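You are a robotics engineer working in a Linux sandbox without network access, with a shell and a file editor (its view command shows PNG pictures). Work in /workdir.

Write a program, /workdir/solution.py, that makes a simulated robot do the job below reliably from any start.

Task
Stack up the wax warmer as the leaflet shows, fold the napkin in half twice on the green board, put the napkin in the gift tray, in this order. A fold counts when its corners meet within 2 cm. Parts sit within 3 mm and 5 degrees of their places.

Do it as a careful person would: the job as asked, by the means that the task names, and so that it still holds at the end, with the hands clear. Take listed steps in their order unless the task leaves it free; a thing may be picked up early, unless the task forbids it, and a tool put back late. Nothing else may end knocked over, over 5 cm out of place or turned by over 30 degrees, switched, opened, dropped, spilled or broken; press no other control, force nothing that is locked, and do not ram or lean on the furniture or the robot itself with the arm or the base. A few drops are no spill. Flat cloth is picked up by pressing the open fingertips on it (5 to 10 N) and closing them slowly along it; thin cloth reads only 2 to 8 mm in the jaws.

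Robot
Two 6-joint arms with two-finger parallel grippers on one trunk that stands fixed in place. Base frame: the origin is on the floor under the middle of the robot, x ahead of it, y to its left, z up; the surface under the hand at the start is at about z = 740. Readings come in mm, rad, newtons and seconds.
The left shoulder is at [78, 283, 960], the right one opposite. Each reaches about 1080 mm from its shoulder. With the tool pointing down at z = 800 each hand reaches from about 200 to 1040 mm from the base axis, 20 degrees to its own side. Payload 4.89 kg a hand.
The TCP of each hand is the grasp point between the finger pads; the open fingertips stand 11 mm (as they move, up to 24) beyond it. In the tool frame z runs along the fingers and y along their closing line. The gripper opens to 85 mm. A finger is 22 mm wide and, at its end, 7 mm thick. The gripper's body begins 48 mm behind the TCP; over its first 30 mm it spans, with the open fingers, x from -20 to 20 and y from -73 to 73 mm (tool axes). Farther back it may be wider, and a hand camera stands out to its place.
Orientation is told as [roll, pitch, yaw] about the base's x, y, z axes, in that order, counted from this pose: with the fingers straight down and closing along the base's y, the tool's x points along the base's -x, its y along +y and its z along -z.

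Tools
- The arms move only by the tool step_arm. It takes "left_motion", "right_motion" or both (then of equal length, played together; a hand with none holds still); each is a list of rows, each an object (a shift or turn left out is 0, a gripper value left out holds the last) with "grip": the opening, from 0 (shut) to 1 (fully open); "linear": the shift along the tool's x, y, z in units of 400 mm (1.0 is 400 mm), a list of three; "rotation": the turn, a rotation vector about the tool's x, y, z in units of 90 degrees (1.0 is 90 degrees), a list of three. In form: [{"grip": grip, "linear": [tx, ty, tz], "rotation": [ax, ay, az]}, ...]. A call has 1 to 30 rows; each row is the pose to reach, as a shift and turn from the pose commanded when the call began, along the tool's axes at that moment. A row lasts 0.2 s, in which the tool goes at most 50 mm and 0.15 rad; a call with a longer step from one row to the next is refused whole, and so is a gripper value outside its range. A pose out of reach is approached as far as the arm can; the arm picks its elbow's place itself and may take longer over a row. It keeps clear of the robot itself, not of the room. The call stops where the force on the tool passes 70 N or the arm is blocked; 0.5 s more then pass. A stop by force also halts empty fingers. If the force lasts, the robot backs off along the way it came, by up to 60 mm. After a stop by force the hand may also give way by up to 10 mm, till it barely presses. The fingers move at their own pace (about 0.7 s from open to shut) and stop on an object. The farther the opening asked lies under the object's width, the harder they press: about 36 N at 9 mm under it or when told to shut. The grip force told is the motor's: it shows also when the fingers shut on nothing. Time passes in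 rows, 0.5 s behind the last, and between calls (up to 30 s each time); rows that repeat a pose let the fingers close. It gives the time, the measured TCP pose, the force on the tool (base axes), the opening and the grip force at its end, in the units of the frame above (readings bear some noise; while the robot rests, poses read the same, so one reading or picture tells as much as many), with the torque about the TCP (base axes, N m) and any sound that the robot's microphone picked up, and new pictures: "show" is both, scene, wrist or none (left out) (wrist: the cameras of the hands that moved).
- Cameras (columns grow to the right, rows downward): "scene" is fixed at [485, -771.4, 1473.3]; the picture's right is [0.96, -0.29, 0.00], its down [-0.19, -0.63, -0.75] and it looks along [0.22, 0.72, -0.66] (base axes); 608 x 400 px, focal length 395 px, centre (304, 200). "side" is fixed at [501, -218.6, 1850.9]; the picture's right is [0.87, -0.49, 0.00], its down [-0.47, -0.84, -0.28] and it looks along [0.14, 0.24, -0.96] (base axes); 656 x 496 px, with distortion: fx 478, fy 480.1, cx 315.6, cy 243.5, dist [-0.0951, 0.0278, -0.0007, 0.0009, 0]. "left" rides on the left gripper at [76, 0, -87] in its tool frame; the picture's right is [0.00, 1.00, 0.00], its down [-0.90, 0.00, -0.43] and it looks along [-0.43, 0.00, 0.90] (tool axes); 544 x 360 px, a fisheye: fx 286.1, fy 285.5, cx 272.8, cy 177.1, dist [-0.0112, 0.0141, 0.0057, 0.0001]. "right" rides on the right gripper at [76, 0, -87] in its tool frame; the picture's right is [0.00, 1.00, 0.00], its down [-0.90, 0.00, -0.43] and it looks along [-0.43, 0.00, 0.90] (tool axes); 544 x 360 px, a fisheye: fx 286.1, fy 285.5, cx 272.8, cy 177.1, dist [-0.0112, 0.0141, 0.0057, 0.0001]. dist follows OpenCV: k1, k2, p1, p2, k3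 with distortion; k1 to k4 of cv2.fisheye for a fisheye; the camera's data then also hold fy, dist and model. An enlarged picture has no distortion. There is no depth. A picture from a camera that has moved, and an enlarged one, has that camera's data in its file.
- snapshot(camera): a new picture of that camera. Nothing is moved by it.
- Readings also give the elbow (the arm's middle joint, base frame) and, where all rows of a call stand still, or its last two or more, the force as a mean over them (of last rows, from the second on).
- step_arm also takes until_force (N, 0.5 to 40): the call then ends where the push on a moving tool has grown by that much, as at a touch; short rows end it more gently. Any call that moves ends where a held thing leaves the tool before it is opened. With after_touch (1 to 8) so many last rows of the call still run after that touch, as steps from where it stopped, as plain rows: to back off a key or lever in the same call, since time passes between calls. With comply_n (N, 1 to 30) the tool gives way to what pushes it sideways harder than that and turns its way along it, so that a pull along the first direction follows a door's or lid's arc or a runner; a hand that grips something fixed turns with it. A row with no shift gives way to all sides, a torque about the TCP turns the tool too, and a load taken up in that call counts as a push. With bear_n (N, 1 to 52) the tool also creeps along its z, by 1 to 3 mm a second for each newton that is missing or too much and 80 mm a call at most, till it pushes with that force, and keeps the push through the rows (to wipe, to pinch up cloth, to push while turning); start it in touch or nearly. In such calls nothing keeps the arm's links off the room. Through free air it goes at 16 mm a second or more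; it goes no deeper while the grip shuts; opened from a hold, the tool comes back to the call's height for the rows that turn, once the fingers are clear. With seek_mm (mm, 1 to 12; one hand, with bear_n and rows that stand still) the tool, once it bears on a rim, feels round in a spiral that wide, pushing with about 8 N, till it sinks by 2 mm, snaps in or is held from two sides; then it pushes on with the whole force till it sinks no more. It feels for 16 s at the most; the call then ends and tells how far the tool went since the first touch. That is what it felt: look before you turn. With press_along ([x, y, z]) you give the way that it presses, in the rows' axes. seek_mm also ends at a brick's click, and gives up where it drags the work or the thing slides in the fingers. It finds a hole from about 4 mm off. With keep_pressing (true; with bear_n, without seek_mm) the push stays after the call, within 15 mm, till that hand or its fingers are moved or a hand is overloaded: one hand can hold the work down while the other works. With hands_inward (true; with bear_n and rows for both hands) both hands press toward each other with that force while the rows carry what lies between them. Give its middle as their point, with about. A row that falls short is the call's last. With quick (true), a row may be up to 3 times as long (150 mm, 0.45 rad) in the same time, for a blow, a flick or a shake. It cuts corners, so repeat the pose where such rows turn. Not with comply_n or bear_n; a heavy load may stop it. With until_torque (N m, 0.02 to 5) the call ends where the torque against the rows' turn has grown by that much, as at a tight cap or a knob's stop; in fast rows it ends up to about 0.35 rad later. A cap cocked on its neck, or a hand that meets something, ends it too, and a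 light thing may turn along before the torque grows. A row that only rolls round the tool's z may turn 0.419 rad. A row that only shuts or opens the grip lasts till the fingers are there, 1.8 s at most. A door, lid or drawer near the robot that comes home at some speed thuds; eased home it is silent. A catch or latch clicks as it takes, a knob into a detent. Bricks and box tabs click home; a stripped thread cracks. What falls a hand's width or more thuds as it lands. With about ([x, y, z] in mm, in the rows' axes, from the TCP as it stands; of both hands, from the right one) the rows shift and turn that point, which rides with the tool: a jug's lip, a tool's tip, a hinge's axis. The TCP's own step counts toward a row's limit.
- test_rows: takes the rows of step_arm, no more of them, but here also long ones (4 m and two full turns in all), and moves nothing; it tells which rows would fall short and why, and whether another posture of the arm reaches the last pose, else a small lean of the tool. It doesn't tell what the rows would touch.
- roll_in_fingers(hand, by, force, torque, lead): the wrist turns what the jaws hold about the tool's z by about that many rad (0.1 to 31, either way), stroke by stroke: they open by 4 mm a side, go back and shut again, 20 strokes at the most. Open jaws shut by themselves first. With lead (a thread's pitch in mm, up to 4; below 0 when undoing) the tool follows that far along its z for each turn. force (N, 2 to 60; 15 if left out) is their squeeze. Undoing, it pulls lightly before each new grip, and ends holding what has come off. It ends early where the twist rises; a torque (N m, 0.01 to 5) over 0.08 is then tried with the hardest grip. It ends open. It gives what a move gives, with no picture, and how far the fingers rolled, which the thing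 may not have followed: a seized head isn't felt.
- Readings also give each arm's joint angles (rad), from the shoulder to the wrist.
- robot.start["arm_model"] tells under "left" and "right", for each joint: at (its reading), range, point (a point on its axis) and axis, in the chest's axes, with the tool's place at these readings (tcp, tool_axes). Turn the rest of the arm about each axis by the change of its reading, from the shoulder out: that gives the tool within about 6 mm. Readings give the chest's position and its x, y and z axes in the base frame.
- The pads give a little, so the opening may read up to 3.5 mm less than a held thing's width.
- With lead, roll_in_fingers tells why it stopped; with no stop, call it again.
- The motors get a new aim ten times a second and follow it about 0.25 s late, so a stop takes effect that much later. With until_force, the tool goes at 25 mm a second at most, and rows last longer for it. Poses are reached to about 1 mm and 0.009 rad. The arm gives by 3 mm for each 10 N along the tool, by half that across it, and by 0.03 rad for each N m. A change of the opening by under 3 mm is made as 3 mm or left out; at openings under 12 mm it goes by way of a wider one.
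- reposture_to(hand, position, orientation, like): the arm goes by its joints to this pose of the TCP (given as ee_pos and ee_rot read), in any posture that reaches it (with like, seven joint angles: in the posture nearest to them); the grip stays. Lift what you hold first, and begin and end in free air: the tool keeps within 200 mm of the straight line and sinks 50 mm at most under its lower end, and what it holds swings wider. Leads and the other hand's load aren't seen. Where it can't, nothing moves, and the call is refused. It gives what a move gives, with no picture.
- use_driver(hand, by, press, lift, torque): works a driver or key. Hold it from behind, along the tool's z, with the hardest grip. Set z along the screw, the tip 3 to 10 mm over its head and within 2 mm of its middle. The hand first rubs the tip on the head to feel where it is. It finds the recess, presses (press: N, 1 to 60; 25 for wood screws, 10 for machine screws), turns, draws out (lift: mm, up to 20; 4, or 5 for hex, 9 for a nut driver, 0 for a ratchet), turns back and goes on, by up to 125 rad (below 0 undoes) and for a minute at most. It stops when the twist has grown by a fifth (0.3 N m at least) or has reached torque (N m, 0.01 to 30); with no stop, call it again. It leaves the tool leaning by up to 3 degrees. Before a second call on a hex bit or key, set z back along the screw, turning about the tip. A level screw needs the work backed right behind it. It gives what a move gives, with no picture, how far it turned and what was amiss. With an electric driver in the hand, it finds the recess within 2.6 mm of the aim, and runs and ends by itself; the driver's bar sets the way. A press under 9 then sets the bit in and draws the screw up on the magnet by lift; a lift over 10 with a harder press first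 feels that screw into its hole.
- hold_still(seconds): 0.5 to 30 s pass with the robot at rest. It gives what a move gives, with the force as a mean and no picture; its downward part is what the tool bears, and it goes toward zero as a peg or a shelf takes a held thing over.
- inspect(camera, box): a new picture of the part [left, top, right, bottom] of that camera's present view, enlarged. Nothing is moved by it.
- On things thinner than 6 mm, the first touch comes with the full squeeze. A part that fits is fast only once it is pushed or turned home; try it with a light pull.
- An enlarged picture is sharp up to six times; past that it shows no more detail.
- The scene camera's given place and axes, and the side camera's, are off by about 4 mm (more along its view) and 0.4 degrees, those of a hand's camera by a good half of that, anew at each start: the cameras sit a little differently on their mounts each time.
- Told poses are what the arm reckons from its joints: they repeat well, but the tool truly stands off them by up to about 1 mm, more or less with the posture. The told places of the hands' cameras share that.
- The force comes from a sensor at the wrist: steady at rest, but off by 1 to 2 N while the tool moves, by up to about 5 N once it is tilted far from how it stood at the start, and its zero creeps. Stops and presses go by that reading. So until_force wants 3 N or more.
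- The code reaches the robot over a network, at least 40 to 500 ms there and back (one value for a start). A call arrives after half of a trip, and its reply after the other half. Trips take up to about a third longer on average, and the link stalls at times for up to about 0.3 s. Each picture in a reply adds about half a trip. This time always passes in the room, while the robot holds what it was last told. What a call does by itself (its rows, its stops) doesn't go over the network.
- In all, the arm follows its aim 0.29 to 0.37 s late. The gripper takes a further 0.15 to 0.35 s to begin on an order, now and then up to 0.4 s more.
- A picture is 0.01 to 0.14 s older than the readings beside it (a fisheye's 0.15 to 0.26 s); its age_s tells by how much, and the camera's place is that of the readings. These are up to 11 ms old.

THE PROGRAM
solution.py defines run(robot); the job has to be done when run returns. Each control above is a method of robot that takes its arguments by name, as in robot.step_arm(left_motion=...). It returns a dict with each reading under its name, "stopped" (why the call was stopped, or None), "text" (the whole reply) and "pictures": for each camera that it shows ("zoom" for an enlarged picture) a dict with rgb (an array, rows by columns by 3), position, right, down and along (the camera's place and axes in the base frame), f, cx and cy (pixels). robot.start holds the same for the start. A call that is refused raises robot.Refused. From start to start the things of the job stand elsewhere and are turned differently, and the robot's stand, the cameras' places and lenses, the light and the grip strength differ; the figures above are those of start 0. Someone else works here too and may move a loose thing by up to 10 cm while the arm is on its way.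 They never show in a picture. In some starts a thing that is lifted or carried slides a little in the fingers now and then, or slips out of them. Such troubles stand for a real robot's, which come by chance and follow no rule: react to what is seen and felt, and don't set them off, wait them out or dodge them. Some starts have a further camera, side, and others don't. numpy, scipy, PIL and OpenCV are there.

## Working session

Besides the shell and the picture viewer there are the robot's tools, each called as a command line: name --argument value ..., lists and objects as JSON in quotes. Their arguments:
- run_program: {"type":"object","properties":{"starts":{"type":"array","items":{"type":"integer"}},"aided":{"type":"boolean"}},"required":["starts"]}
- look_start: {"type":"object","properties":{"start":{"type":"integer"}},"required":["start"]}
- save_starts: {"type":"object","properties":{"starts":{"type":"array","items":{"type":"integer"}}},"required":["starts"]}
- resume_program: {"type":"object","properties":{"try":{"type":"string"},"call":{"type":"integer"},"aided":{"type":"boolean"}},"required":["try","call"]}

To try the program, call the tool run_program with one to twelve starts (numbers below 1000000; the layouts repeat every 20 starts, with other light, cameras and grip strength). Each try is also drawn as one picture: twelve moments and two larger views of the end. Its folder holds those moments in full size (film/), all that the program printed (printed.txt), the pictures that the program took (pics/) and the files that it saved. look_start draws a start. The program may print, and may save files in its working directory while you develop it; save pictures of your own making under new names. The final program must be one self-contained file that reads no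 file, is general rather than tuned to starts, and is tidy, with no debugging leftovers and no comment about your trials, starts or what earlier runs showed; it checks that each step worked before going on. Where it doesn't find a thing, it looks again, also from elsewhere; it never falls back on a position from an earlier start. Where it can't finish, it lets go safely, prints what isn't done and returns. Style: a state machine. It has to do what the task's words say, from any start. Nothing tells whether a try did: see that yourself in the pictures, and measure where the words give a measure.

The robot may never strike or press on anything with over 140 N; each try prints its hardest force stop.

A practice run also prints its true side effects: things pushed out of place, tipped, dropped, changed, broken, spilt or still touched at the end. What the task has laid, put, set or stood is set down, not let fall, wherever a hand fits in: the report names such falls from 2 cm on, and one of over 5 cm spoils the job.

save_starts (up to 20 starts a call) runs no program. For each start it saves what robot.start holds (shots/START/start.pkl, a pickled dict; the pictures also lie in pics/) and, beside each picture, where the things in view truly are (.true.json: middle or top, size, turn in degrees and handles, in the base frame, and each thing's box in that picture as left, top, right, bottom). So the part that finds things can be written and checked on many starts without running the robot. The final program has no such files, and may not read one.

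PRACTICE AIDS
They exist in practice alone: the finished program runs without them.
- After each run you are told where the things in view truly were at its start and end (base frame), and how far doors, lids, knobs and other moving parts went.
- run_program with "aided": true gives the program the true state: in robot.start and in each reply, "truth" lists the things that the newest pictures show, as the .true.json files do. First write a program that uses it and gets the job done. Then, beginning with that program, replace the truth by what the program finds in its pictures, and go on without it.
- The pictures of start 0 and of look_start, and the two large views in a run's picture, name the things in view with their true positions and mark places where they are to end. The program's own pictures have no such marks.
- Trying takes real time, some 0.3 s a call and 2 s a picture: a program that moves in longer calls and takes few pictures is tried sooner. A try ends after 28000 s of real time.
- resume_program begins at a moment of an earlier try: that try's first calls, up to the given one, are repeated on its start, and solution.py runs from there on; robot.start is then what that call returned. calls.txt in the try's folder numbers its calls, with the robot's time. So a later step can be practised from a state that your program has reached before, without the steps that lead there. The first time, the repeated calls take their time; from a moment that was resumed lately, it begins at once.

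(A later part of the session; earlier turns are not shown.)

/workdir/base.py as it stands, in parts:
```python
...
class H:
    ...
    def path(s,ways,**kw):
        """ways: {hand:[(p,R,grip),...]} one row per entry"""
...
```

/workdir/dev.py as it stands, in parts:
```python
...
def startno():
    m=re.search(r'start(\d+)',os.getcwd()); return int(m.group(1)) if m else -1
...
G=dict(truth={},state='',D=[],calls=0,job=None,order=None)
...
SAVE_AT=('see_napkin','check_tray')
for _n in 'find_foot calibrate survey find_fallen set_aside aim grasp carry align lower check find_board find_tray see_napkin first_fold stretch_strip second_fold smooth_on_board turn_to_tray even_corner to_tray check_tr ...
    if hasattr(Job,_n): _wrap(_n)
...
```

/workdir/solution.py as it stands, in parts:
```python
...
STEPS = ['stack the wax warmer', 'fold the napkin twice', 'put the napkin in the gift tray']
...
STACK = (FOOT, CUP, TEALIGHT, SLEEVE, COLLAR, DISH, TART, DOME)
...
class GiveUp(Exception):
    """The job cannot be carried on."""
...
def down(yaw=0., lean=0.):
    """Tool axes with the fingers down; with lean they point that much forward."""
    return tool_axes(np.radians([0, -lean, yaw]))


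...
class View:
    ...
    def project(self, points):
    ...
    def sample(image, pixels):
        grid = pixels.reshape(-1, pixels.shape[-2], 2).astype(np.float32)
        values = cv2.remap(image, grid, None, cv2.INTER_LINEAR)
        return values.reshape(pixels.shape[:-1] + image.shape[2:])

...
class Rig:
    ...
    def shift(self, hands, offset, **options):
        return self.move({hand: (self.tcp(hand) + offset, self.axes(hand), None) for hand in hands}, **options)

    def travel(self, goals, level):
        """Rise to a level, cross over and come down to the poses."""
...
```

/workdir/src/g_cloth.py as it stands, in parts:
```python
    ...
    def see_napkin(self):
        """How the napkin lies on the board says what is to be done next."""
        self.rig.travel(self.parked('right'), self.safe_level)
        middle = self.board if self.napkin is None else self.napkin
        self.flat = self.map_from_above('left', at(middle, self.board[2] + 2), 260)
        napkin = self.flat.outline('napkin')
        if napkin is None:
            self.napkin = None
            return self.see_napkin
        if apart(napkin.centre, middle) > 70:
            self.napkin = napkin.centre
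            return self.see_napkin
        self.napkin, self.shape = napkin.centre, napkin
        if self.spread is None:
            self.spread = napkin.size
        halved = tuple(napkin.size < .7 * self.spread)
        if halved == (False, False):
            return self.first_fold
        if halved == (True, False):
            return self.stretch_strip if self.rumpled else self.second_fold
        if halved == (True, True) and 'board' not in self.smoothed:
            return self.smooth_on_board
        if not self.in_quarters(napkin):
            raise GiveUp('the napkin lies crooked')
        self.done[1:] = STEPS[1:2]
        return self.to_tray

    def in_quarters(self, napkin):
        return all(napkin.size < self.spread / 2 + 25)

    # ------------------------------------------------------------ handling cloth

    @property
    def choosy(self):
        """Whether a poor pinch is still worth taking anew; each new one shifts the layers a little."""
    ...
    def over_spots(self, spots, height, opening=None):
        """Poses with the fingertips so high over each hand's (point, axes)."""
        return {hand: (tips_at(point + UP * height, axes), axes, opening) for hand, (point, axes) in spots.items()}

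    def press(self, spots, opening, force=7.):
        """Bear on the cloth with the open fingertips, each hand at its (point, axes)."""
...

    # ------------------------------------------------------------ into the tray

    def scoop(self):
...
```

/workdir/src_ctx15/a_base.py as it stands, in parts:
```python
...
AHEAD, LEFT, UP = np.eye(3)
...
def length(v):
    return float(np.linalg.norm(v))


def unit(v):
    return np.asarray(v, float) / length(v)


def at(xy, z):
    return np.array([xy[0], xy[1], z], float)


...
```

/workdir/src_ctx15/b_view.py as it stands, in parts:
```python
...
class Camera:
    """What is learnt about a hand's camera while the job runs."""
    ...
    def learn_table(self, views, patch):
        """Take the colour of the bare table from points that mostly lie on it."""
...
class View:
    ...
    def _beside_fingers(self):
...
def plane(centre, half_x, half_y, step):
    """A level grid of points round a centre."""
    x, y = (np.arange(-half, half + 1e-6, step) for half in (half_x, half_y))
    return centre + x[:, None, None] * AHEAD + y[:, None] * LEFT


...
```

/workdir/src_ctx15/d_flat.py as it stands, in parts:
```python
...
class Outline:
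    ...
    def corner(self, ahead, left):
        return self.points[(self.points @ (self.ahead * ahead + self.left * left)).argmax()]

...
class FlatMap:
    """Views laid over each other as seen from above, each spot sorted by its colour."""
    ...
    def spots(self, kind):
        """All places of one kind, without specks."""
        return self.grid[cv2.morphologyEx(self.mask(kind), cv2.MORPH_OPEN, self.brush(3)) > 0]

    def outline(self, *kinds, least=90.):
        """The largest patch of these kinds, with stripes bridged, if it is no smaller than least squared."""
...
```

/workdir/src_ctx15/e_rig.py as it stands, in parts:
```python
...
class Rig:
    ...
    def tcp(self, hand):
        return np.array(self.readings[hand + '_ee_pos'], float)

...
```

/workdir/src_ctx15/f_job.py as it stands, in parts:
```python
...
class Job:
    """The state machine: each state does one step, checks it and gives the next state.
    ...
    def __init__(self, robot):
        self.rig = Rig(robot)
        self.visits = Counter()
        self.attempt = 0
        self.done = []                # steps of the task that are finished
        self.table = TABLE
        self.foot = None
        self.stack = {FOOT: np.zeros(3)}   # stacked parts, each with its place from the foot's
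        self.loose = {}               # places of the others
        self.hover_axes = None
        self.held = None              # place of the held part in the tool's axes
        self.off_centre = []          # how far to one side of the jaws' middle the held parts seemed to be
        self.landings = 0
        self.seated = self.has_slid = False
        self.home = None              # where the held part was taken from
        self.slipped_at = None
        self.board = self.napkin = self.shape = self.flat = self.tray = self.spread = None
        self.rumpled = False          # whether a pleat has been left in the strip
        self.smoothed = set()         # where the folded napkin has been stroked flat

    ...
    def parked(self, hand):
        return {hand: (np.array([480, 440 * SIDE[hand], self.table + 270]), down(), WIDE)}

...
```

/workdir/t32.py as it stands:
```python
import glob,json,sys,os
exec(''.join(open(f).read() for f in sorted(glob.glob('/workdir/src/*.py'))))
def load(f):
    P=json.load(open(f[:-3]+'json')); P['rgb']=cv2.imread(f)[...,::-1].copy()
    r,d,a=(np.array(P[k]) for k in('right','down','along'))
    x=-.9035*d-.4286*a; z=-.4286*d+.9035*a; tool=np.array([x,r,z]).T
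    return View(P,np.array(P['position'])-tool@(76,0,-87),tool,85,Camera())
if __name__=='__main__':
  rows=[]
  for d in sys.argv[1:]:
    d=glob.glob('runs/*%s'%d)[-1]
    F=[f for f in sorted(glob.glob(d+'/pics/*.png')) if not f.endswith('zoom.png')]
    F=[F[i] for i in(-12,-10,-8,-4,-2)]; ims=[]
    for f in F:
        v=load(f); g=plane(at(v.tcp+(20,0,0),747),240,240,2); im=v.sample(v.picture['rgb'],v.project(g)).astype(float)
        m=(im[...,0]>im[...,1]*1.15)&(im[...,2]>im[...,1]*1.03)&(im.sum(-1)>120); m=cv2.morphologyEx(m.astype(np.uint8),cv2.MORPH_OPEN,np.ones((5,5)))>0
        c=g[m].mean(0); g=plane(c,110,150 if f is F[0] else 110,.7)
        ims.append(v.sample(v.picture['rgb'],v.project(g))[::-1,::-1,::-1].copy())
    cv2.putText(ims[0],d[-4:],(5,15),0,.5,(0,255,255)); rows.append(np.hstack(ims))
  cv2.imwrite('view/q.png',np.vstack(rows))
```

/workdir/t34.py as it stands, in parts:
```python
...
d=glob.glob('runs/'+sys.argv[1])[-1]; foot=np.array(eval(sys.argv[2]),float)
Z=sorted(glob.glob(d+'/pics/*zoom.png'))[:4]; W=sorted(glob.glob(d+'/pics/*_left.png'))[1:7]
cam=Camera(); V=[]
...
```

View /workdir/view/q.png

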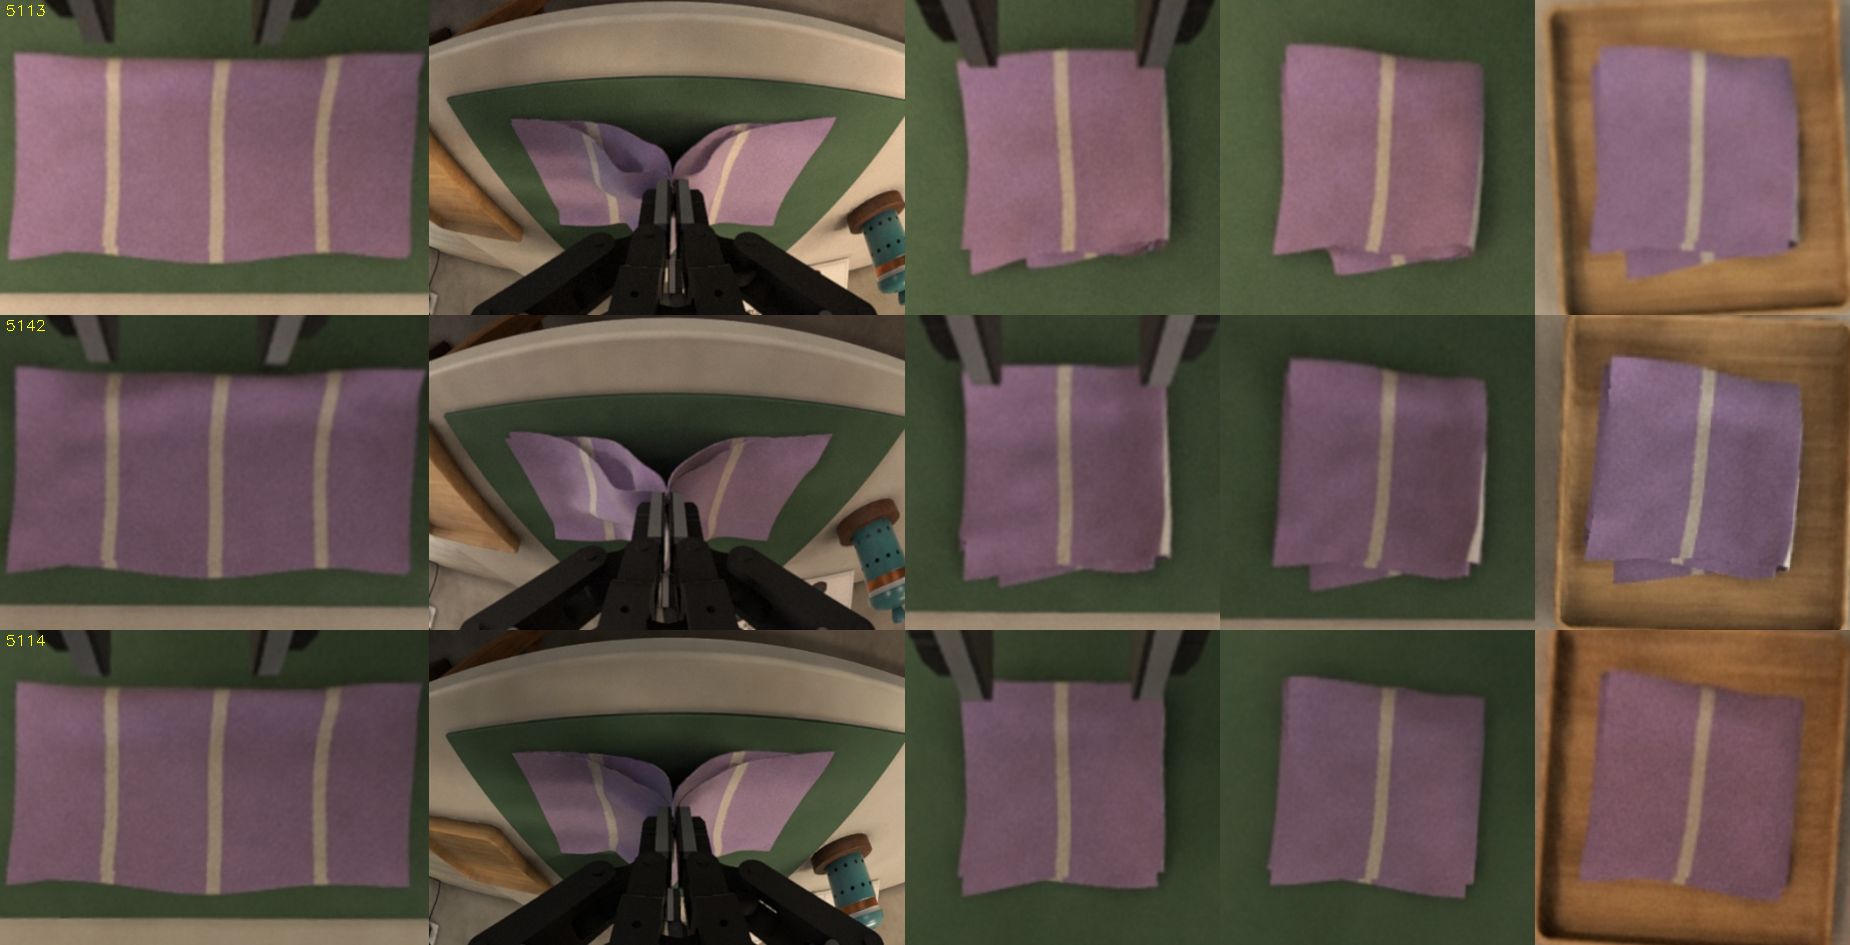

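```bash
cd /workdir; cat > t43.py <<'E'
exec(open('t32.py').read().split("if __name__")[0])
ims=[]
for d in sorted(glob.glob('runs/12[56]_*'))+['runs/121_start1202']:
    for f in sorted(glob.glob(d+'/pics/*_left.png')):
        P=json.load(open(f[:-3]+'json'))
        if int(os.path.basename(f).split('_')[0])<20 or P['position'][2]>900: continue
        v=load(f)
        if not(abs(v.tool[0,2]-.407)<.03 and v.tcp[1]<140 and v.tcp[2]<830): continue
        im=v.picture['rgb'][100:290,80:470,::-1].astype(np.float32); im=np.clip(im*130/np.percentile(im,80),0,255).astype(np.uint8).copy()
        cv2.putText(im,d[-4:]+' '+os.path.basename(f)[:3],(5,15),0,.55,(0,255,255),2); ims.append(im)
print(len(ims))
while len(ims)%5: ims.append(ims[0]*0)
cv2.imwrite('view/q.png',np.vstack([np.hstack(ims[i:i+5]) for i in range(0,len(ims),5)]))
E
python3 t43.py; cat runs/126_start5113/pics/310_left.json | head -c 900
```

```text
26
{"position": [511.6, -32.9, 859.8], "right": [0.0032, 1.0, -0.001], "down": [0.6539, -0.0013, 0.7566], "along": [0.7566, -0.003, -0.6539], "f": 286.1, "cx": 272.8, "cy": 177.1, "fy": 285.5, "dist": [-0.0112, 0.0141, 0.0057, 0.0001], "model": "fisheye", "age_s": 0.186}
```

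View /workdir/view/q.png

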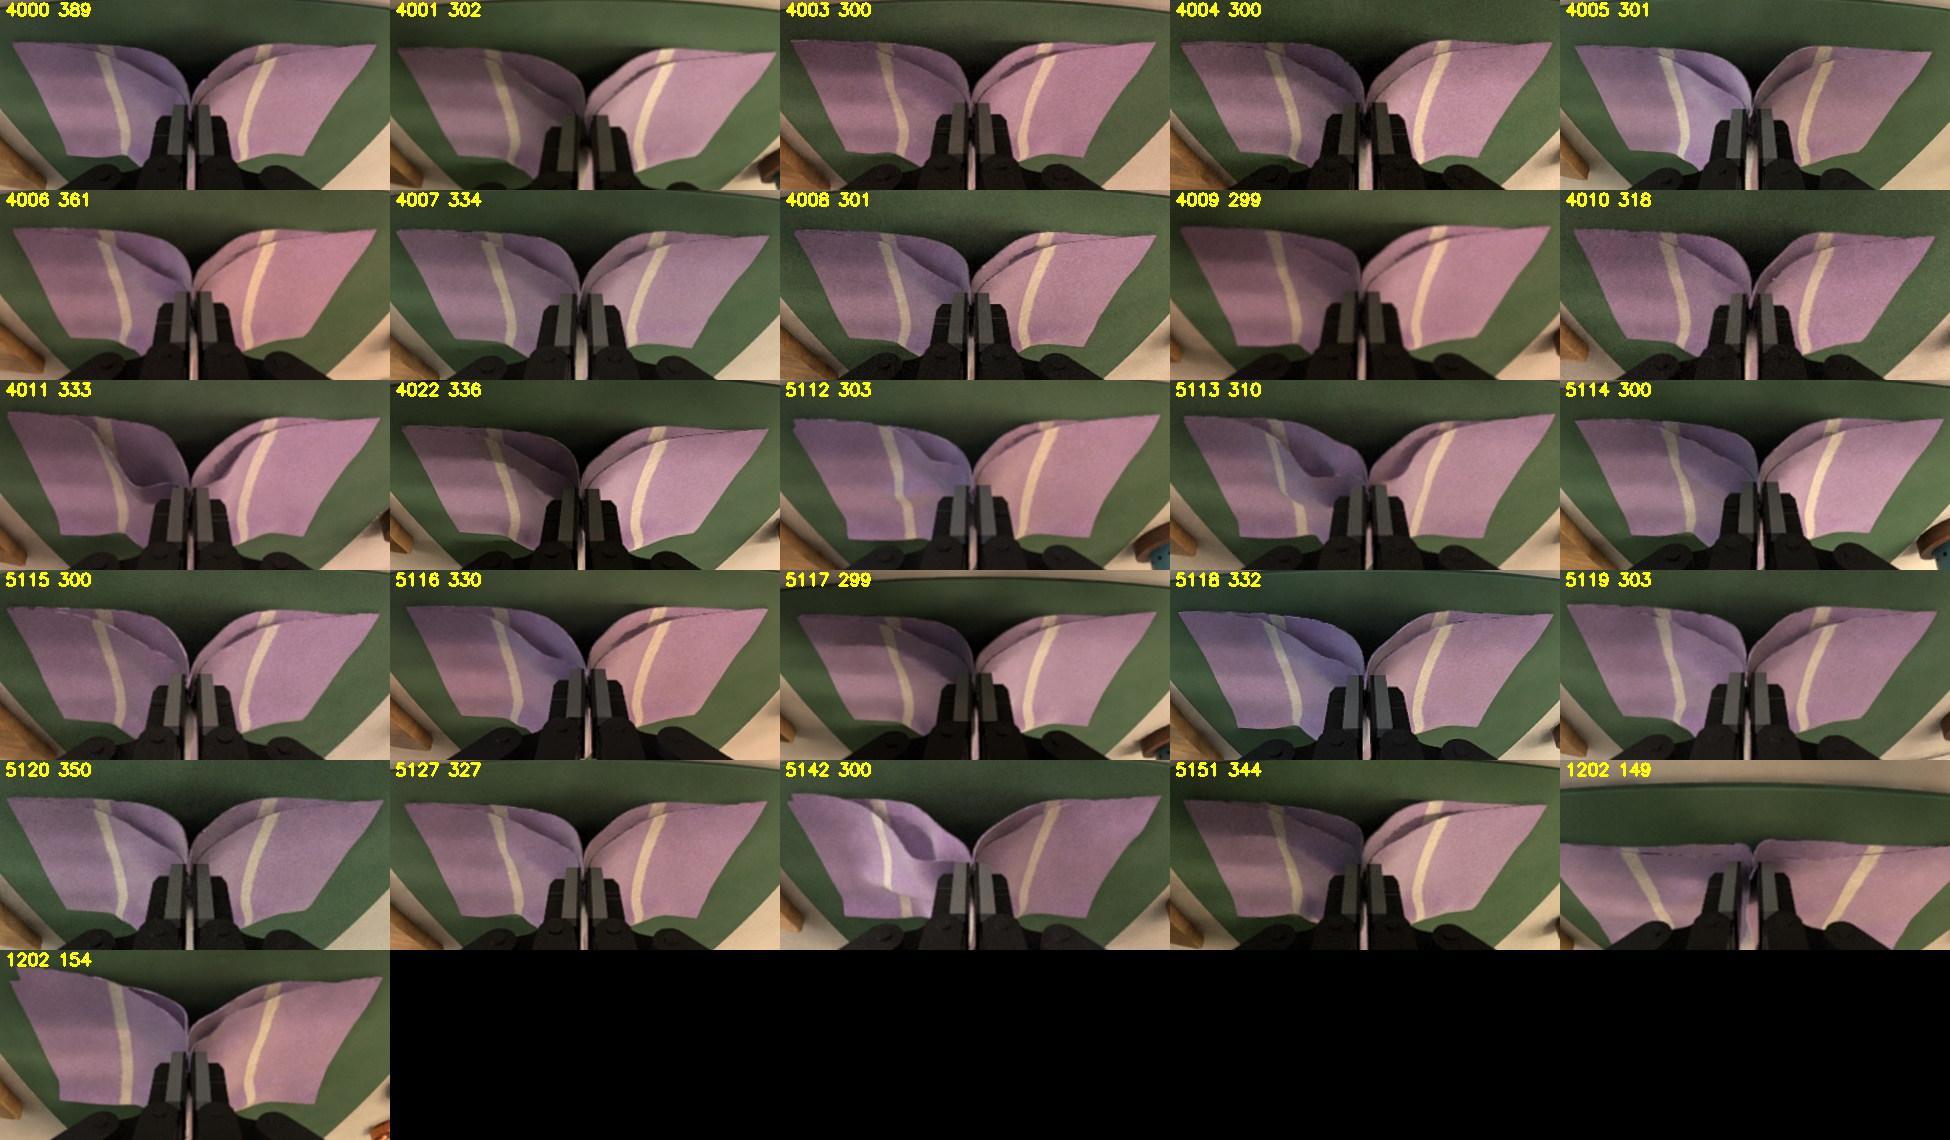

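```bash
cd /workdir; cat > t44.py <<'E'
exec(open('t32.py').read().split("if __name__")[0])
np.set_printoptions(precision=0,suppress=True,linewidth=200)
def cam(F,hand):
    c=Camera()
    if hand=='left':
        V=[load(f) for f in [f for f in F if 'left' in f and int(os.path.basename(f).split('_')[0])>0][:6]]
        for v in V: v.camera=c
        c.learn_table(V,plane(at((730,370),740),180,180,6))
    return c
for d in sorted(glob.glob('runs/12[56]_*'))+sorted(glob.glob('runs/116_*')):
    F=[f for f in sorted(glob.glob(d+'/pics/*.png')) if not f.endswith('zoom.png')]
    c=cam(F,'left'); out=[d[-4:]]
    if '116_' not in d:
        v=load(F[-11]); v.camera=c; v.gap=4; v.free=v._beside_fingers()
        near=at(v.tcp+v.tool[:,2]*24,745.5); along=unit(at(v.tool[:,2],0))
        cloth=(FlatMap([v],near,140).spots('napkin')-near)@np.array([along,np.cross(UP,along)]).T
        e=lambda y:cloth[np.abs(cloth[:,1]-y)<3][:,0].min()
        up,lo=(cloth[(cloth@(-1,s)).argmax()]*(1,s) for s in(1,-1))
        out+=['mir',up-lo,'%.0f'%length(up-lo-(-9.5,2.5)),'lo',np.array([e(-y)-e(-85) for y in(15,25,35,45,55)]),'lo-up',np.array([e(-y)-e(y) for y in(15,25,35,45,55,85)])]
    for i in(-10,-8):
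        V=[load(F[i]),load(F[i+1])]
        for v in V: v.camera=c
        o=FlatMap(V,at(V[0].tcp+(40,0,0),746),260).outline('napkin')
        k=o.corner(-1,1)-o.centre
        out+=['|',o.size,'notch %.0f'%(o.size.sum()/2-(k@o.left-k@o.ahead))]
    print(*out)
E
python3 t44.py
```

```text
4000 mir [3. 2.] 12 lo [14.  8.  5.  5.  3.] lo-up [-3. -0. -1.  1. -1. -5.] | [152. 144.] notch 3 | [147. 144.] notch 2
4001 mir [3. 9.] 14 lo [14.  9.  6.  5.  3.] lo-up [-10.  -1.   2.  -7.   1.  -3.] | [152. 148.] notch 3 | [149. 149.] notch 3
4003 mir [4. 2.] 13 lo [13.  8.  7.  6.  4.] lo-up [-5. -1. -1. -0. -2. -7.] | [151. 145.] notch 5 | [146. 144.] notch 3
4004 mir [-1.  4.] 9 lo [10.  6.  4.  4.  3.] lo-up [ -8.  -1.   1. -10.   2.  -4.] | [150. 145.] notch 1 | [147. 146.] notch 4
4005 mir [1. 0.] 11 lo [10.  6.  4.  4.  2.] lo-up [-2.  3.  3.  3. -0. -3.] | [145. 143.] notch 2 | [145. 144.] notch 4
4006 mir [1. 3.] 11 lo [11.  7.  5.  5.  3.] lo-up [-4. -1. -1.  1. -1. -4.] | [148. 143.] notch 1 | [149. 145.] notch 4
4007 mir [3. 0.] 13 lo [11.  7.  6.  5.  3.] lo-up [-5. -1.  1.  1. -1. -5.] | [149. 146.] notch 1 | [148. 146.] notch 3
4008 mir [1. 3.] 11 lo [11.  7.  5.  4.  2.] lo-up [-2.  2.  3.  3.  1. -2.] | [147. 143.] notch 2 | [146. 145.] notch 4
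4009 mir [-3.  2.] 7 lo [13. 10.  7.  6.  3.] lo-up [ 1.  5.  5.  5.  2. -1.] | [150. 147.] notch 4 | [147. 146.] notch 3
4010 mir [5. 3.] 14 lo [11.  6.  4. 12.  3.] lo-up [-7. -0. -1.  8. -2. -6.] | [150. 143.] notch 2 | [147. 145.] notch 3
4011 mir [2. 1.] 12 lo [16. 11.  8.  6.  4.] lo-up [-6. -3.  0.  1. -1. -6.] | [152. 148.] notch 5 | [147. 147.] notch 3
4022 mir [-1.  3.] 9 lo [11.  7.  5.  4.  3.] lo-up [-3.  4.  5.  4.  3. -1.] | [148. 144.] notch 2 | [146. 144.] notch 2
5112 mir [-5.  2.] 5 lo [15. 10.  8.  6.  4.] lo-up [3. 6. 5. 5. 3. 3.] | [149. 144.] notch 2 | [147. 145.] notch 2
5113 mir [-2. 10.] 10 lo [20. 12.  7.  6.  4.] lo-up [ -7.  -1.  -1. -10.  -1.  -1.] | [153. 145.] notch 7 | [158. 144.] notch 14
5114 mir [-3.  9.] 10 lo [10.  7.  5.  4.  2.] lo-up [-6.  1.  3.  5.  2. -0.] | [150. 145.] notch 3 | [147. 145.] notch 3
5115 mir [5. 3.] 15 lo [14.  8.  5.  4.  3.] lo-up [-3. -1. -1. -1. -2. -6.] | [150. 145.] notch 3 | [146. 147.] notch 3
5116 mir [3. 7.] 14 lo [14.  8.  6.  4.  2.] lo-up [-3. -2. -1. -1. -3. -6.] | [146. 142.] notch 2 | [145. 143.] notch 3
5117 mir [-3.  3.] 6 lo [10.  6.  4. 12.  3.] lo-up [-7. -2. -1.  9.  0. -2.] | [148. 142.] notch 2 | [145. 142.] notch 2
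5118 mir [2. 6.] 12 lo [12.  8.  5.  5.  2.] lo-up [-9.  1.  3.  4.  0. -2.] | [150. 146.] notch 2 | [149. 146.] notch 4
5119 mir [7. 2.] 17 lo [14. 11.  7.  7.  4.] lo-up [-0.  2. -0.  1. -3. -8.] | [151. 147.] notch 4 | [147. 147.] notch 4
5120 mir [-2.  3.] 8 lo [10.  7.  4.  3.  2.] lo-up [0. 2. 3. 3. 2. 0.] | [151. 146.] notch 2 | [148. 148.] notch 4
5127 mir [-2.  2.] 7 lo [12.  8.  5. 11.  3.] lo-up [-4. -0.  0.  8.  0. -4.] | [149. 145.] notch 3 | [147. 145.] notch 3
5142 mir [-5. -1.] 6 lo [27. 15.  9.  6.  6.] lo-up [ 7.  2.  1. -0.  1. -3.] | [153. 147.] notch 9 | [160. 146.] notch 16
5151 mir [4. 4.] 13 lo [14.  9.  7.  6.  4.] lo-up [ 1.  4.  3.  3.  1. -4.] | [150. 145.] notch 4 | [147. 145.] notch 4
3014 | [149. 144.] notch 2 | [147. 144.] notch 3
3015 | [148. 142.] notch 3 | [146. 143.] notch 4
3016 | [151. 146.] notch 1 | [148. 148.] notch 4
3017 | [146. 143.] notch 1 | [145. 144.] notch 3
3018 | [150. 145.] notch 4 | [147. 145.] notch 3
3019 | [151. 146.] notch 2 | [147. 147.] notch 2
3020 | [148. 144.] notch 3 | [146. 146.] notch 4
3021 | [152. 146.] notch 4 | [148. 146.] notch 3
3022 | [150. 153.] notch 12 | [162. 149.] notch 22
3023 | [152. 147.] notch 3 | [148. 147.] notch 3
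3024 | [148. 143.] notch 2 | [146. 145.] notch 3
3025 | [149. 146.] notch 2 | [147. 147.] notch 4
```

```bash
cd /workdir; cat > t45.py <<'E'
exec(open('t32.py').read().split("if __name__")[0])
ims=[]
for d in sorted(glob.glob('runs/12[56]_*'))+['runs/121_start1202']:
    F=[f for f in sorted(glob.glob(d+'/pics/*.png')) if not f.endswith('zoom.png')]
    f=F[-11] if '1202' not in d else d+'/pics/154_left.png'
    im=cv2.imread(f)[185:275,232:312].astype(np.float32); im=cv2.resize(np.clip((im/255)**.55*330,0,255).astype(np.uint8),None,fx=3,fy=3,interpolation=cv2.INTER_CUBIC)
    cv2.putText(im,d[-4:],(5,15),0,.55,(0,255,255),2); ims.append(im)
while len(ims)%7: ims.append(ims[0]*0)
cv2.imwrite('view/q.png',np.vstack([np.hstack(ims[i:i+7]) for i in range(0,len(ims),7)]))
E
python3 t45.py; ls runs/119_start3022 runs/123_start2010; cat runs/123_start2010/solution.py | head -40; cat runs/119_start3022/solution.py | head -40; nproc
```

```text
runs/119_start3022:
calls.txt
data.pkl
film
film.png
log.txt
pics
printed.txt
solution.py
state105.pkl
state12.pkl
state36.pkl
state56.pkl
state85.pkl

runs/123_start2010:
calls.txt
data.pkl
film
film.png
log.txt
pics
printed.txt
solution.py
state108.pkl
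state128.pkl
state13.pkl
state30.pkl
state59.pkl
state79.pkl
import glob,sys
exec(''.join(open(f).read() for f in sorted(glob.glob('/workdir/src/*.py'))))
exec(open('/workdir/dev.py').read())
def find_foot(s):
    rig=s.rig; n=startno(); s.table=739.7; s.board=np.array({3022:[760,-70,743.7],2010:[610,-20,743.7]}[n]); s.spread=np.array([283.,281.]); s.napkin=at((rig.tcp('left')+rig.tcp('right'))/2,745)
    c=rig.cameras['left']; c.mount,c.table_colour=pickle.load(open('/workdir/cam_%d.pkl'%n,'rb'))
    s.stack=dict.fromkeys(STACK,np.zeros(3)); s.done.append(STEPS[0]); G['order']=[3,0,2,1]
    spots={h:(at(rig.tcp(h)+rig.axes(h)[:,2]*24,746.7),rig.axes(h)) for h in HANDS}
    rig.go(s.over_spots(spots, 40), step=6); s.halves_match()
    s.let_cloth_go(spots); s.rumpled=True
    rig.move({'right': (rig.tcp('right') + (0, -150, 100), down(), None),'left': (rig.tcp('left') + (0, 80, 100), down(), None)})
    return s.find_tray
Job.find_foot=find_foot
import glob,sys
exec(''.join(open(f).read() for f in sorted(glob.glob('/workdir/src/*.py'))))
exec(open('/workdir/dev.py').read())
def find_foot(s):
    rig=s.rig; s.table=739.7; s.board=np.array([760,-70,743.7]); s.spread=np.array([283.,281.]); s.napkin=np.array([680,-80,745.])
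    c=rig.cameras['left']; c.mount,c.table_colour=pickle.load(open('/workdir/cam_3022.pkl','rb'))
    s.stack=dict.fromkeys(STACK,np.zeros(3)); s.done.append(STEPS[0]); G['order']=[3,0,2,1]
    opening=40
    s.sweep_jaws(HANDS,[*range(12, opening + 9, 4), opening + 8, opening + 8]); log([(rig.gap(h),rig.push(h)) for h in HANDS])
    rig.shift(HANDS, UP * 50, step=12)
    rig.move({'right': (rig.tcp('right') + (0, -150, 100), down(), None),'left': (rig.tcp('left') + (0, 80, 100), down(), None)})
    return s.find_tray
Job.find_foot=find_foot
2
```

View /workdir/view/q.png

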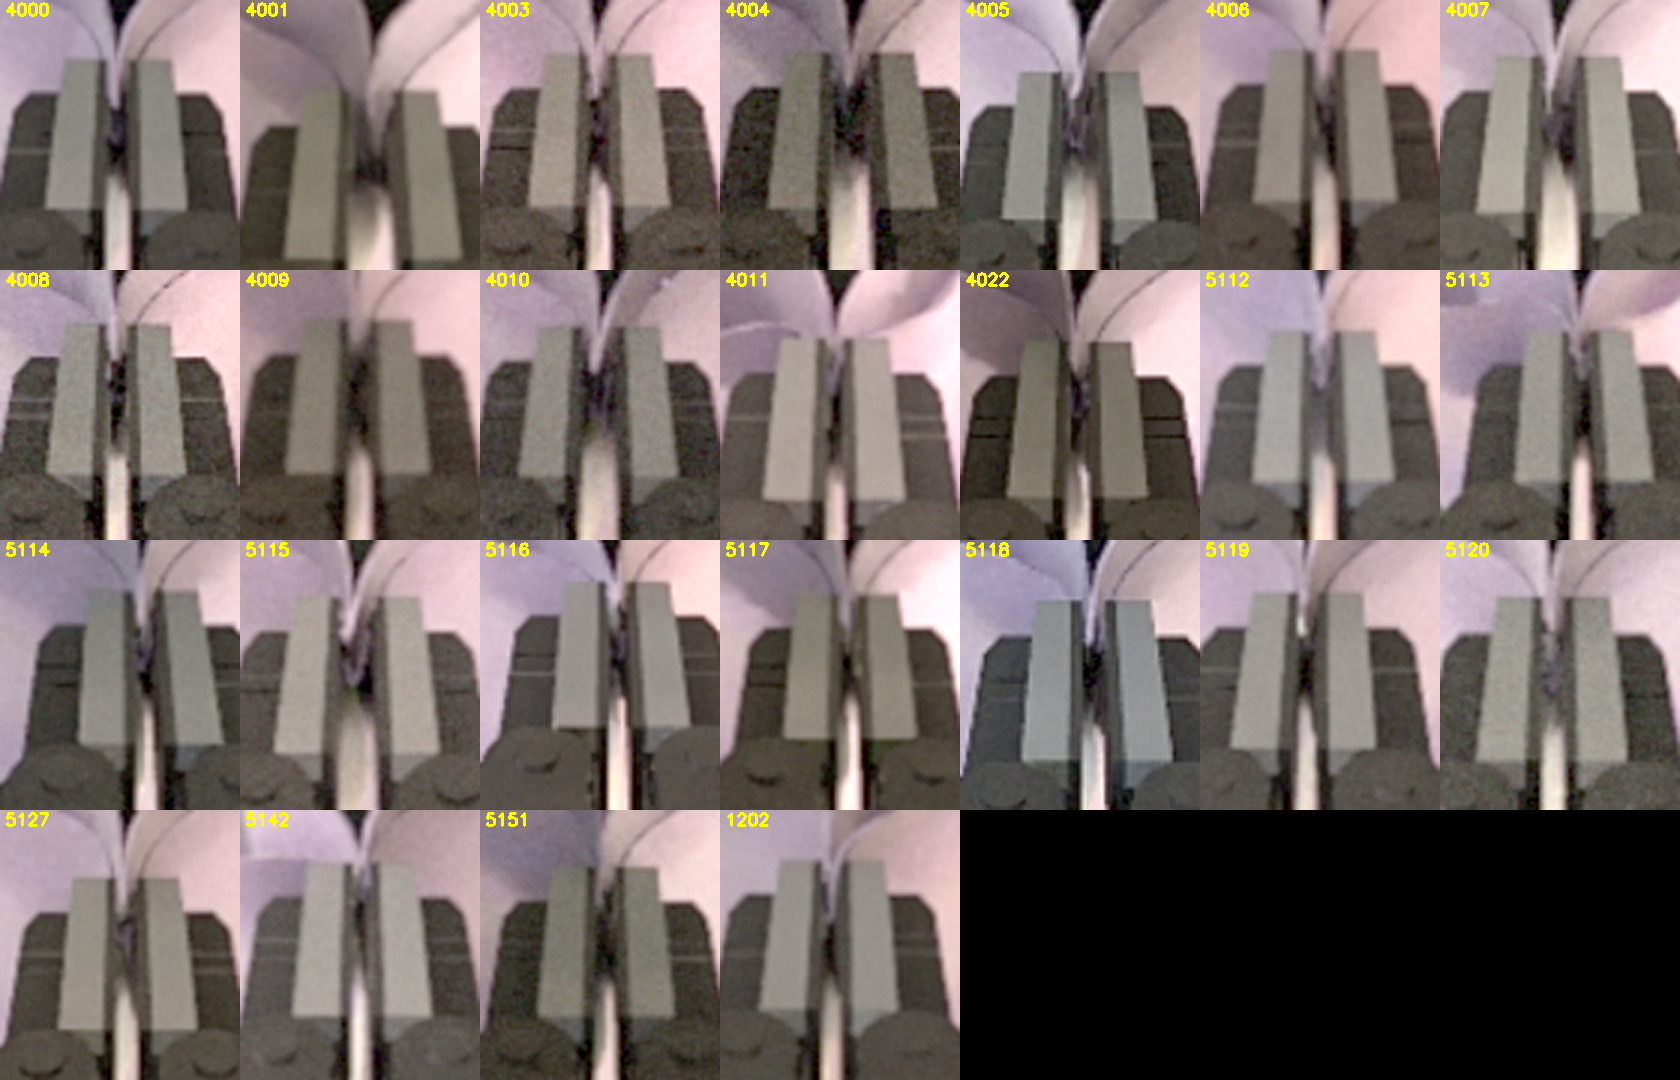

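```bash
cd /workdir; cp solution.py sol_ctx15.py; grep -l "cam_" *.py; cat $(grep -l "cam_" t*.py | head -1); grep -n "" runs/126_start5113/calls.txt | sed -n '298,304p'; ls runs/126_start5113/pics | head -40 | tr '\n' ' '
```

```text
exp_undo.py
t34.py
t35.py
exec(open('t32.py').read().split("if __name__")[0])
import pickle
def load(f,cam):
    P=json.load(open(f[:-3]+'json')); P['rgb']=cv2.imread(f)[...,::-1].copy(); return P
d=glob.glob('runs/'+sys.argv[1])[-1]; foot=np.array(eval(sys.argv[2]),float)
Z=sorted(glob.glob(d+'/pics/*zoom.png'))[:4]; W=sorted(glob.glob(d+'/pics/*_left.png'))[1:7]
cam=Camera(); V=[]
for f,yaw in zip(Z,(0,-80,80,0)):
    P=load(f,cam); tool=down(yaw); V.append(View(P,np.array(P['position'])-tool@(76,0,-87),tool,85,cam))
m,ft,mis=solve_mount(V,foot); print(m,ft,mis)
VW=[]
for f,lean in zip(W,(-10,-10,-10,0,0,0)):
    P=load(f,cam); tool=down(0,lean); VW.append(View(P,np.array(P['position'])-tool@(76,0,-87),tool,85,cam))
cam.learn_table(VW,plane(at((730,370),740),180,180,6)); print(cam.table_colour)
pickle.dump((m,cam.table_colour),open('cam_%s.pkl'%d[-4:],'wb'))
298:298 579.6 s hold_still
299:299 579.9 s snapshot
300:300 581.6 s step_arm
301:301 583.0 s hold_still
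302:302 583.3 s snapshot
303:303 587.6 s step_arm
304:304 589.9 s step_arm
000_left.json 000_left.png 000_right.json 000_right.png 000_scene.json 000_scene.png 000_side.json 000_side.png 005_left.json 005_left.png 008_left.json 008_left.png 012_left.json 012_left.png 016_left.json 016_left.png 019_left.json 019_left.png 023_left.json 023_left.png 028_left.json 028_left.png 039_zoom.json 039_zoom.png 043_zoom.json 043_zoom.png 047_zoom.json 047_zoom.png 051_zoom.json 051_zoom.png 055_left.json 055_left.png 059_left.json 059_left.png 062_left.json 062_left.png 066_left.json 066_left.png 069_left.json 069_left.png 
```

```bash
cd /workdir; python3 t34.py 126_start5113 "(763,259,740)"; python3 t34.py 126_start5142 "(743,181,740)"; ls cam_*; python3 - <<'E'
p='/workdir/src/g_cloth.py'; s=open(p).read()
s=s.replace('''            raise GiveUp('the napkin lies crooked')
        self.done[1:] = STEPS[1:2]
        return self.to_tray
''','''            raise GiveUp('the napkin lies crooked')
        if self.corner_strays(napkin) and self.tucks < 3:
            return self.tuck_corner
        self.done[1:] = STEPS[1:2]
        return self.to_tray
''')
s=s.replace('''        return all(napkin.size < self.spread / 2 + 25)
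''','''        return all(napkin.size < self.spread / 2 + 25)

    def corner_strays(self, napkin):
        """Whether the outline is notched where the four corners should meet."""
        return napkin.size.sum() / 2 - (napkin.corner(-1, 1) - napkin.centre) @ (napkin.left - napkin.ahead) > 9
''')
s=s.replace('''    # ------------------------------------------------------------ into the tray
''','''    def tuck_corner(self):
        """A pleat in the lowest layer leaves its corner sticking out; a fingertip draws it to the others."""
        rig, napkin = self.rig, self.shape
        stray, upper = napkin.corner(-1, .15), napkin.corner(-.3, 1)
        spots = {'right': (at(stray + napkin.ahead * TK[0] - napkin.left * 12, self.board[2] + 1), down(napkin.yaw + 90))}
        rig.travel(self.parked('left'), self.safe_level)
        rig.travel(self.over_spots(spots, 110, 0), self.safe_level)
        self.press(spots, 0, TK[1])
        way = upper - stray
        way = napkin.left * (way @ napkin.left + TK[2]) + napkin.ahead * (way @ napkin.ahead) * TK[3]
        rig.shift(['right'], way, step=3, dwell=2)
        rig.shift(['right'], UP * 45, step=9)
        self.tucks += 1
        return self.see_napkin

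    # ------------------------------------------------------------ into the tray
''')
open(p,'w').write(s)
p='/workdir/src/f_job.py'; s=open(p).read()
s=s.replace('''        self.smoothed = set()''','''        self.tucks = 0                # how often a stray corner has been drawn in
        self.smoothed = set()''')
open(p,'w').write(s)
E
sed -i "s/even_corner to_tray/tuck_corner to_tray/" dev.py
cat > exp_tuck.py <<'E'
import glob,sys
exec(''.join(open(f).read() for f in sorted(glob.glob('/workdir/src/*.py'))))
exec(open('/workdir/dev.py').read())
TK=(1,5,-3,1.)
def find_foot(s):
    rig=s.rig; n=startno(); s.table=739.7; s.board=np.array({3022:[760,-70,743.7],5113:[760,-20,743.7],5142:[760,-70,743.7]}[n]); s.spread=np.array([283.,281.]); s.napkin=at(rig.tcp('left')-(55,0,0),745)
    c=rig.cameras['left']; c.mount,c.table_colour=pickle.load(open('/workdir/cam_%d.pkl'%n,'rb'))
    s.stack=dict.fromkeys(STACK,np.zeros(3)); s.done.append(STEPS[0]); G['order']=[0,1,3,2]; s.smoothed.add('board')
    return s.see_napkin
Job.find_foot=find_foot
def to_tray(s): return None
Job.to_tray=to_tray
E
cp exp_tuck.py solution.py
```

```text
[ 9.52550419e-01 -1.69191802e+00 -9.30360311e-01  6.06652188e-03
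  9.03040169e-04  5.50882360e-04] [764.96832319 258.32519555 740.        ] 2.1433955803206572
[ 0.14761388 -0.191253    5.1946416 ]
[-5.21155427e-01 -1.34419714e-02 -6.94207987e-01 -1.80389204e-03
 -4.17978166e-03  2.23806960e-04] [743.69508276 179.2349477  740.        ] 2.4120388330618425
[ 0.14568475 -0.18316066  4.868999  ]
cam_2010.pkl
cam_3022.pkl
cam_5113.pkl
cam_5142.pkl
```

resume_program --try "126_start5113" --call 302 --aided true

```text
start 5113: the program ran to its end; ended at 710 s after 60 calls; force stops 0; side effects: none; picture: runs/127_start5113/film.png
truly, at the start (base frame, mm): warmer foot middle [763.0, 259.0, 750.0], turned -79.0 degrees; tealight cup middle [645.0, 275.0, 749.0], turned 24.0 degrees; tealight middle [970.0, 331.0, 756.0], turned 123.0 degrees; warmer sleeve middle [681.0, 406.0, 775.0], turned -102.0 degrees; copper collar middle [864.0, 216.0, 749.0], turned -91.0 degrees; melting dish middle [862.0, 313.0, 750.0], turned 92.0 degrees; wax tart middle [861.0, 447.0, 748.0], turned 42.0 degrees; pierced dome middle [955.0, 425.0, 760.0], turned 161.0 degrees; napkin middle [736.0, -41.0, 744.0], its own corners [[593.0, 108.0, 745.0], [587.0, -173.0, 745.0], [870.0, -185.0, 745.0], [876.0, 97.0, 745.0]], 100% lying open; green board top [760.0, -20.0, 744.0], turned -90.0 degrees; gift tray top [707.0, -343.0, 745.0], turned -87.0 degrees; wax tablet middle [755.0, 720.0, 789.0], turned -82.0 degrees; gift tray middle [707.0, -343.0, 751.0], turned -87.0 degrees; folded class t-shirt middle [802.0, 727.0, 771.0], turned -89.0 degrees; folded class t-shirt middle [794.0, 719.0, 750.0], turned -91.0 degrees
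truly, at the end (base frame, mm): warmer foot middle [763.0, 258.0, 750.0], turned -79.0 degrees; tealight cup middle [764.0, 258.0, 758.0], turned 23.0 degrees; tealight middle [764.0, 258.0, 769.0], turned 123.0 degrees; warmer sleeve middle [763.0, 258.0, 789.0], turned -102.0 degrees; copper collar middle [763.0, 258.0, 826.0], turned -112.0 degrees; melting dish middle [763.0, 258.0, 839.0], turned 102.0 degrees; wax tart middle [764.0, 258.0, 849.0], turned 42.0 degrees; pierced dome middle [763.0, 258.0, 863.0], turned 164.0 degrees; napkin middle [730.0, 5.0, 748.0], its own corners [[756.0, 102.0, 745.0], [718.0, 79.0, 745.0], [754.0, 95.0, 745.0], [760.0, 95.0, 745.0]], 28% lying open; green board top [760.0, -20.0, 744.0], turned -90.0 degrees; gift tray top [707.0, -343.0, 745.0], turned -87.0 degrees; gift tray middle [707.0, -343.0, 751.0], turned -87.0 degrees
Done: stack the wax warmer
Done: fold the napkin twice
NOT DONE: put the napkin in the gift tray
```

```bash
cd /workdir; cp sol_ctx15.py solution.py; cut -c1-130 runs/127_start5113/log.txt; cat > t46.py <<'E'
exec(open('t32.py').read().split("if __name__")[0])
d=glob.glob('runs/%s*'%sys.argv[1])[-1]
F=[f for f in sorted(glob.glob(d+'/pics/*_left.png'))][-8:][1::2]; ims=[]
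for f in F:
    v=load(f); g=plane(np.array([705,-5,747.]),170,150,.7); ims.append(v.sample(v.picture['rgb'],v.project(g))[::-1,::-1,::-1].copy())
cv2.imwrite('view/q.png',np.hstack(ims))
E
python3 t46.py 127_
```

```text
see_napkin #0 t583 c0
   outline napkin (700.4,-45.1,745.7) (158.8,143.9) -2.41
REL see (-2,-52) (8,-1) (4,-5) max 52 @31
tuck_corner #0 t591 c7
see_napkin #1 t613 c15
   outline napkin (703.2,-25.0,745.7) (159.1,144.4) -20.56
REL see (-18,-42) (8,-3) (3,-6) max 47 @67
tuck_corner #1 t627 c23
see_napkin #2 t651 c32
   outline napkin (716.2,-7.0,745.7) (160.1,144.5) -38.73
REL see (-29,-34) (6,-5) (0,-7) max 45 @92
tuck_corner #2 t665 c40
see_napkin #3 t689 c49
   outline napkin (732.9,8.3,745.7) (144.6,157.3) 30.96
REL see (-38,-23) (4,-7) (-2,-7) max 45 @102
END ['stack the wax warmer', 'fold the napkin twice'] 710.30 cpu 2.95
```

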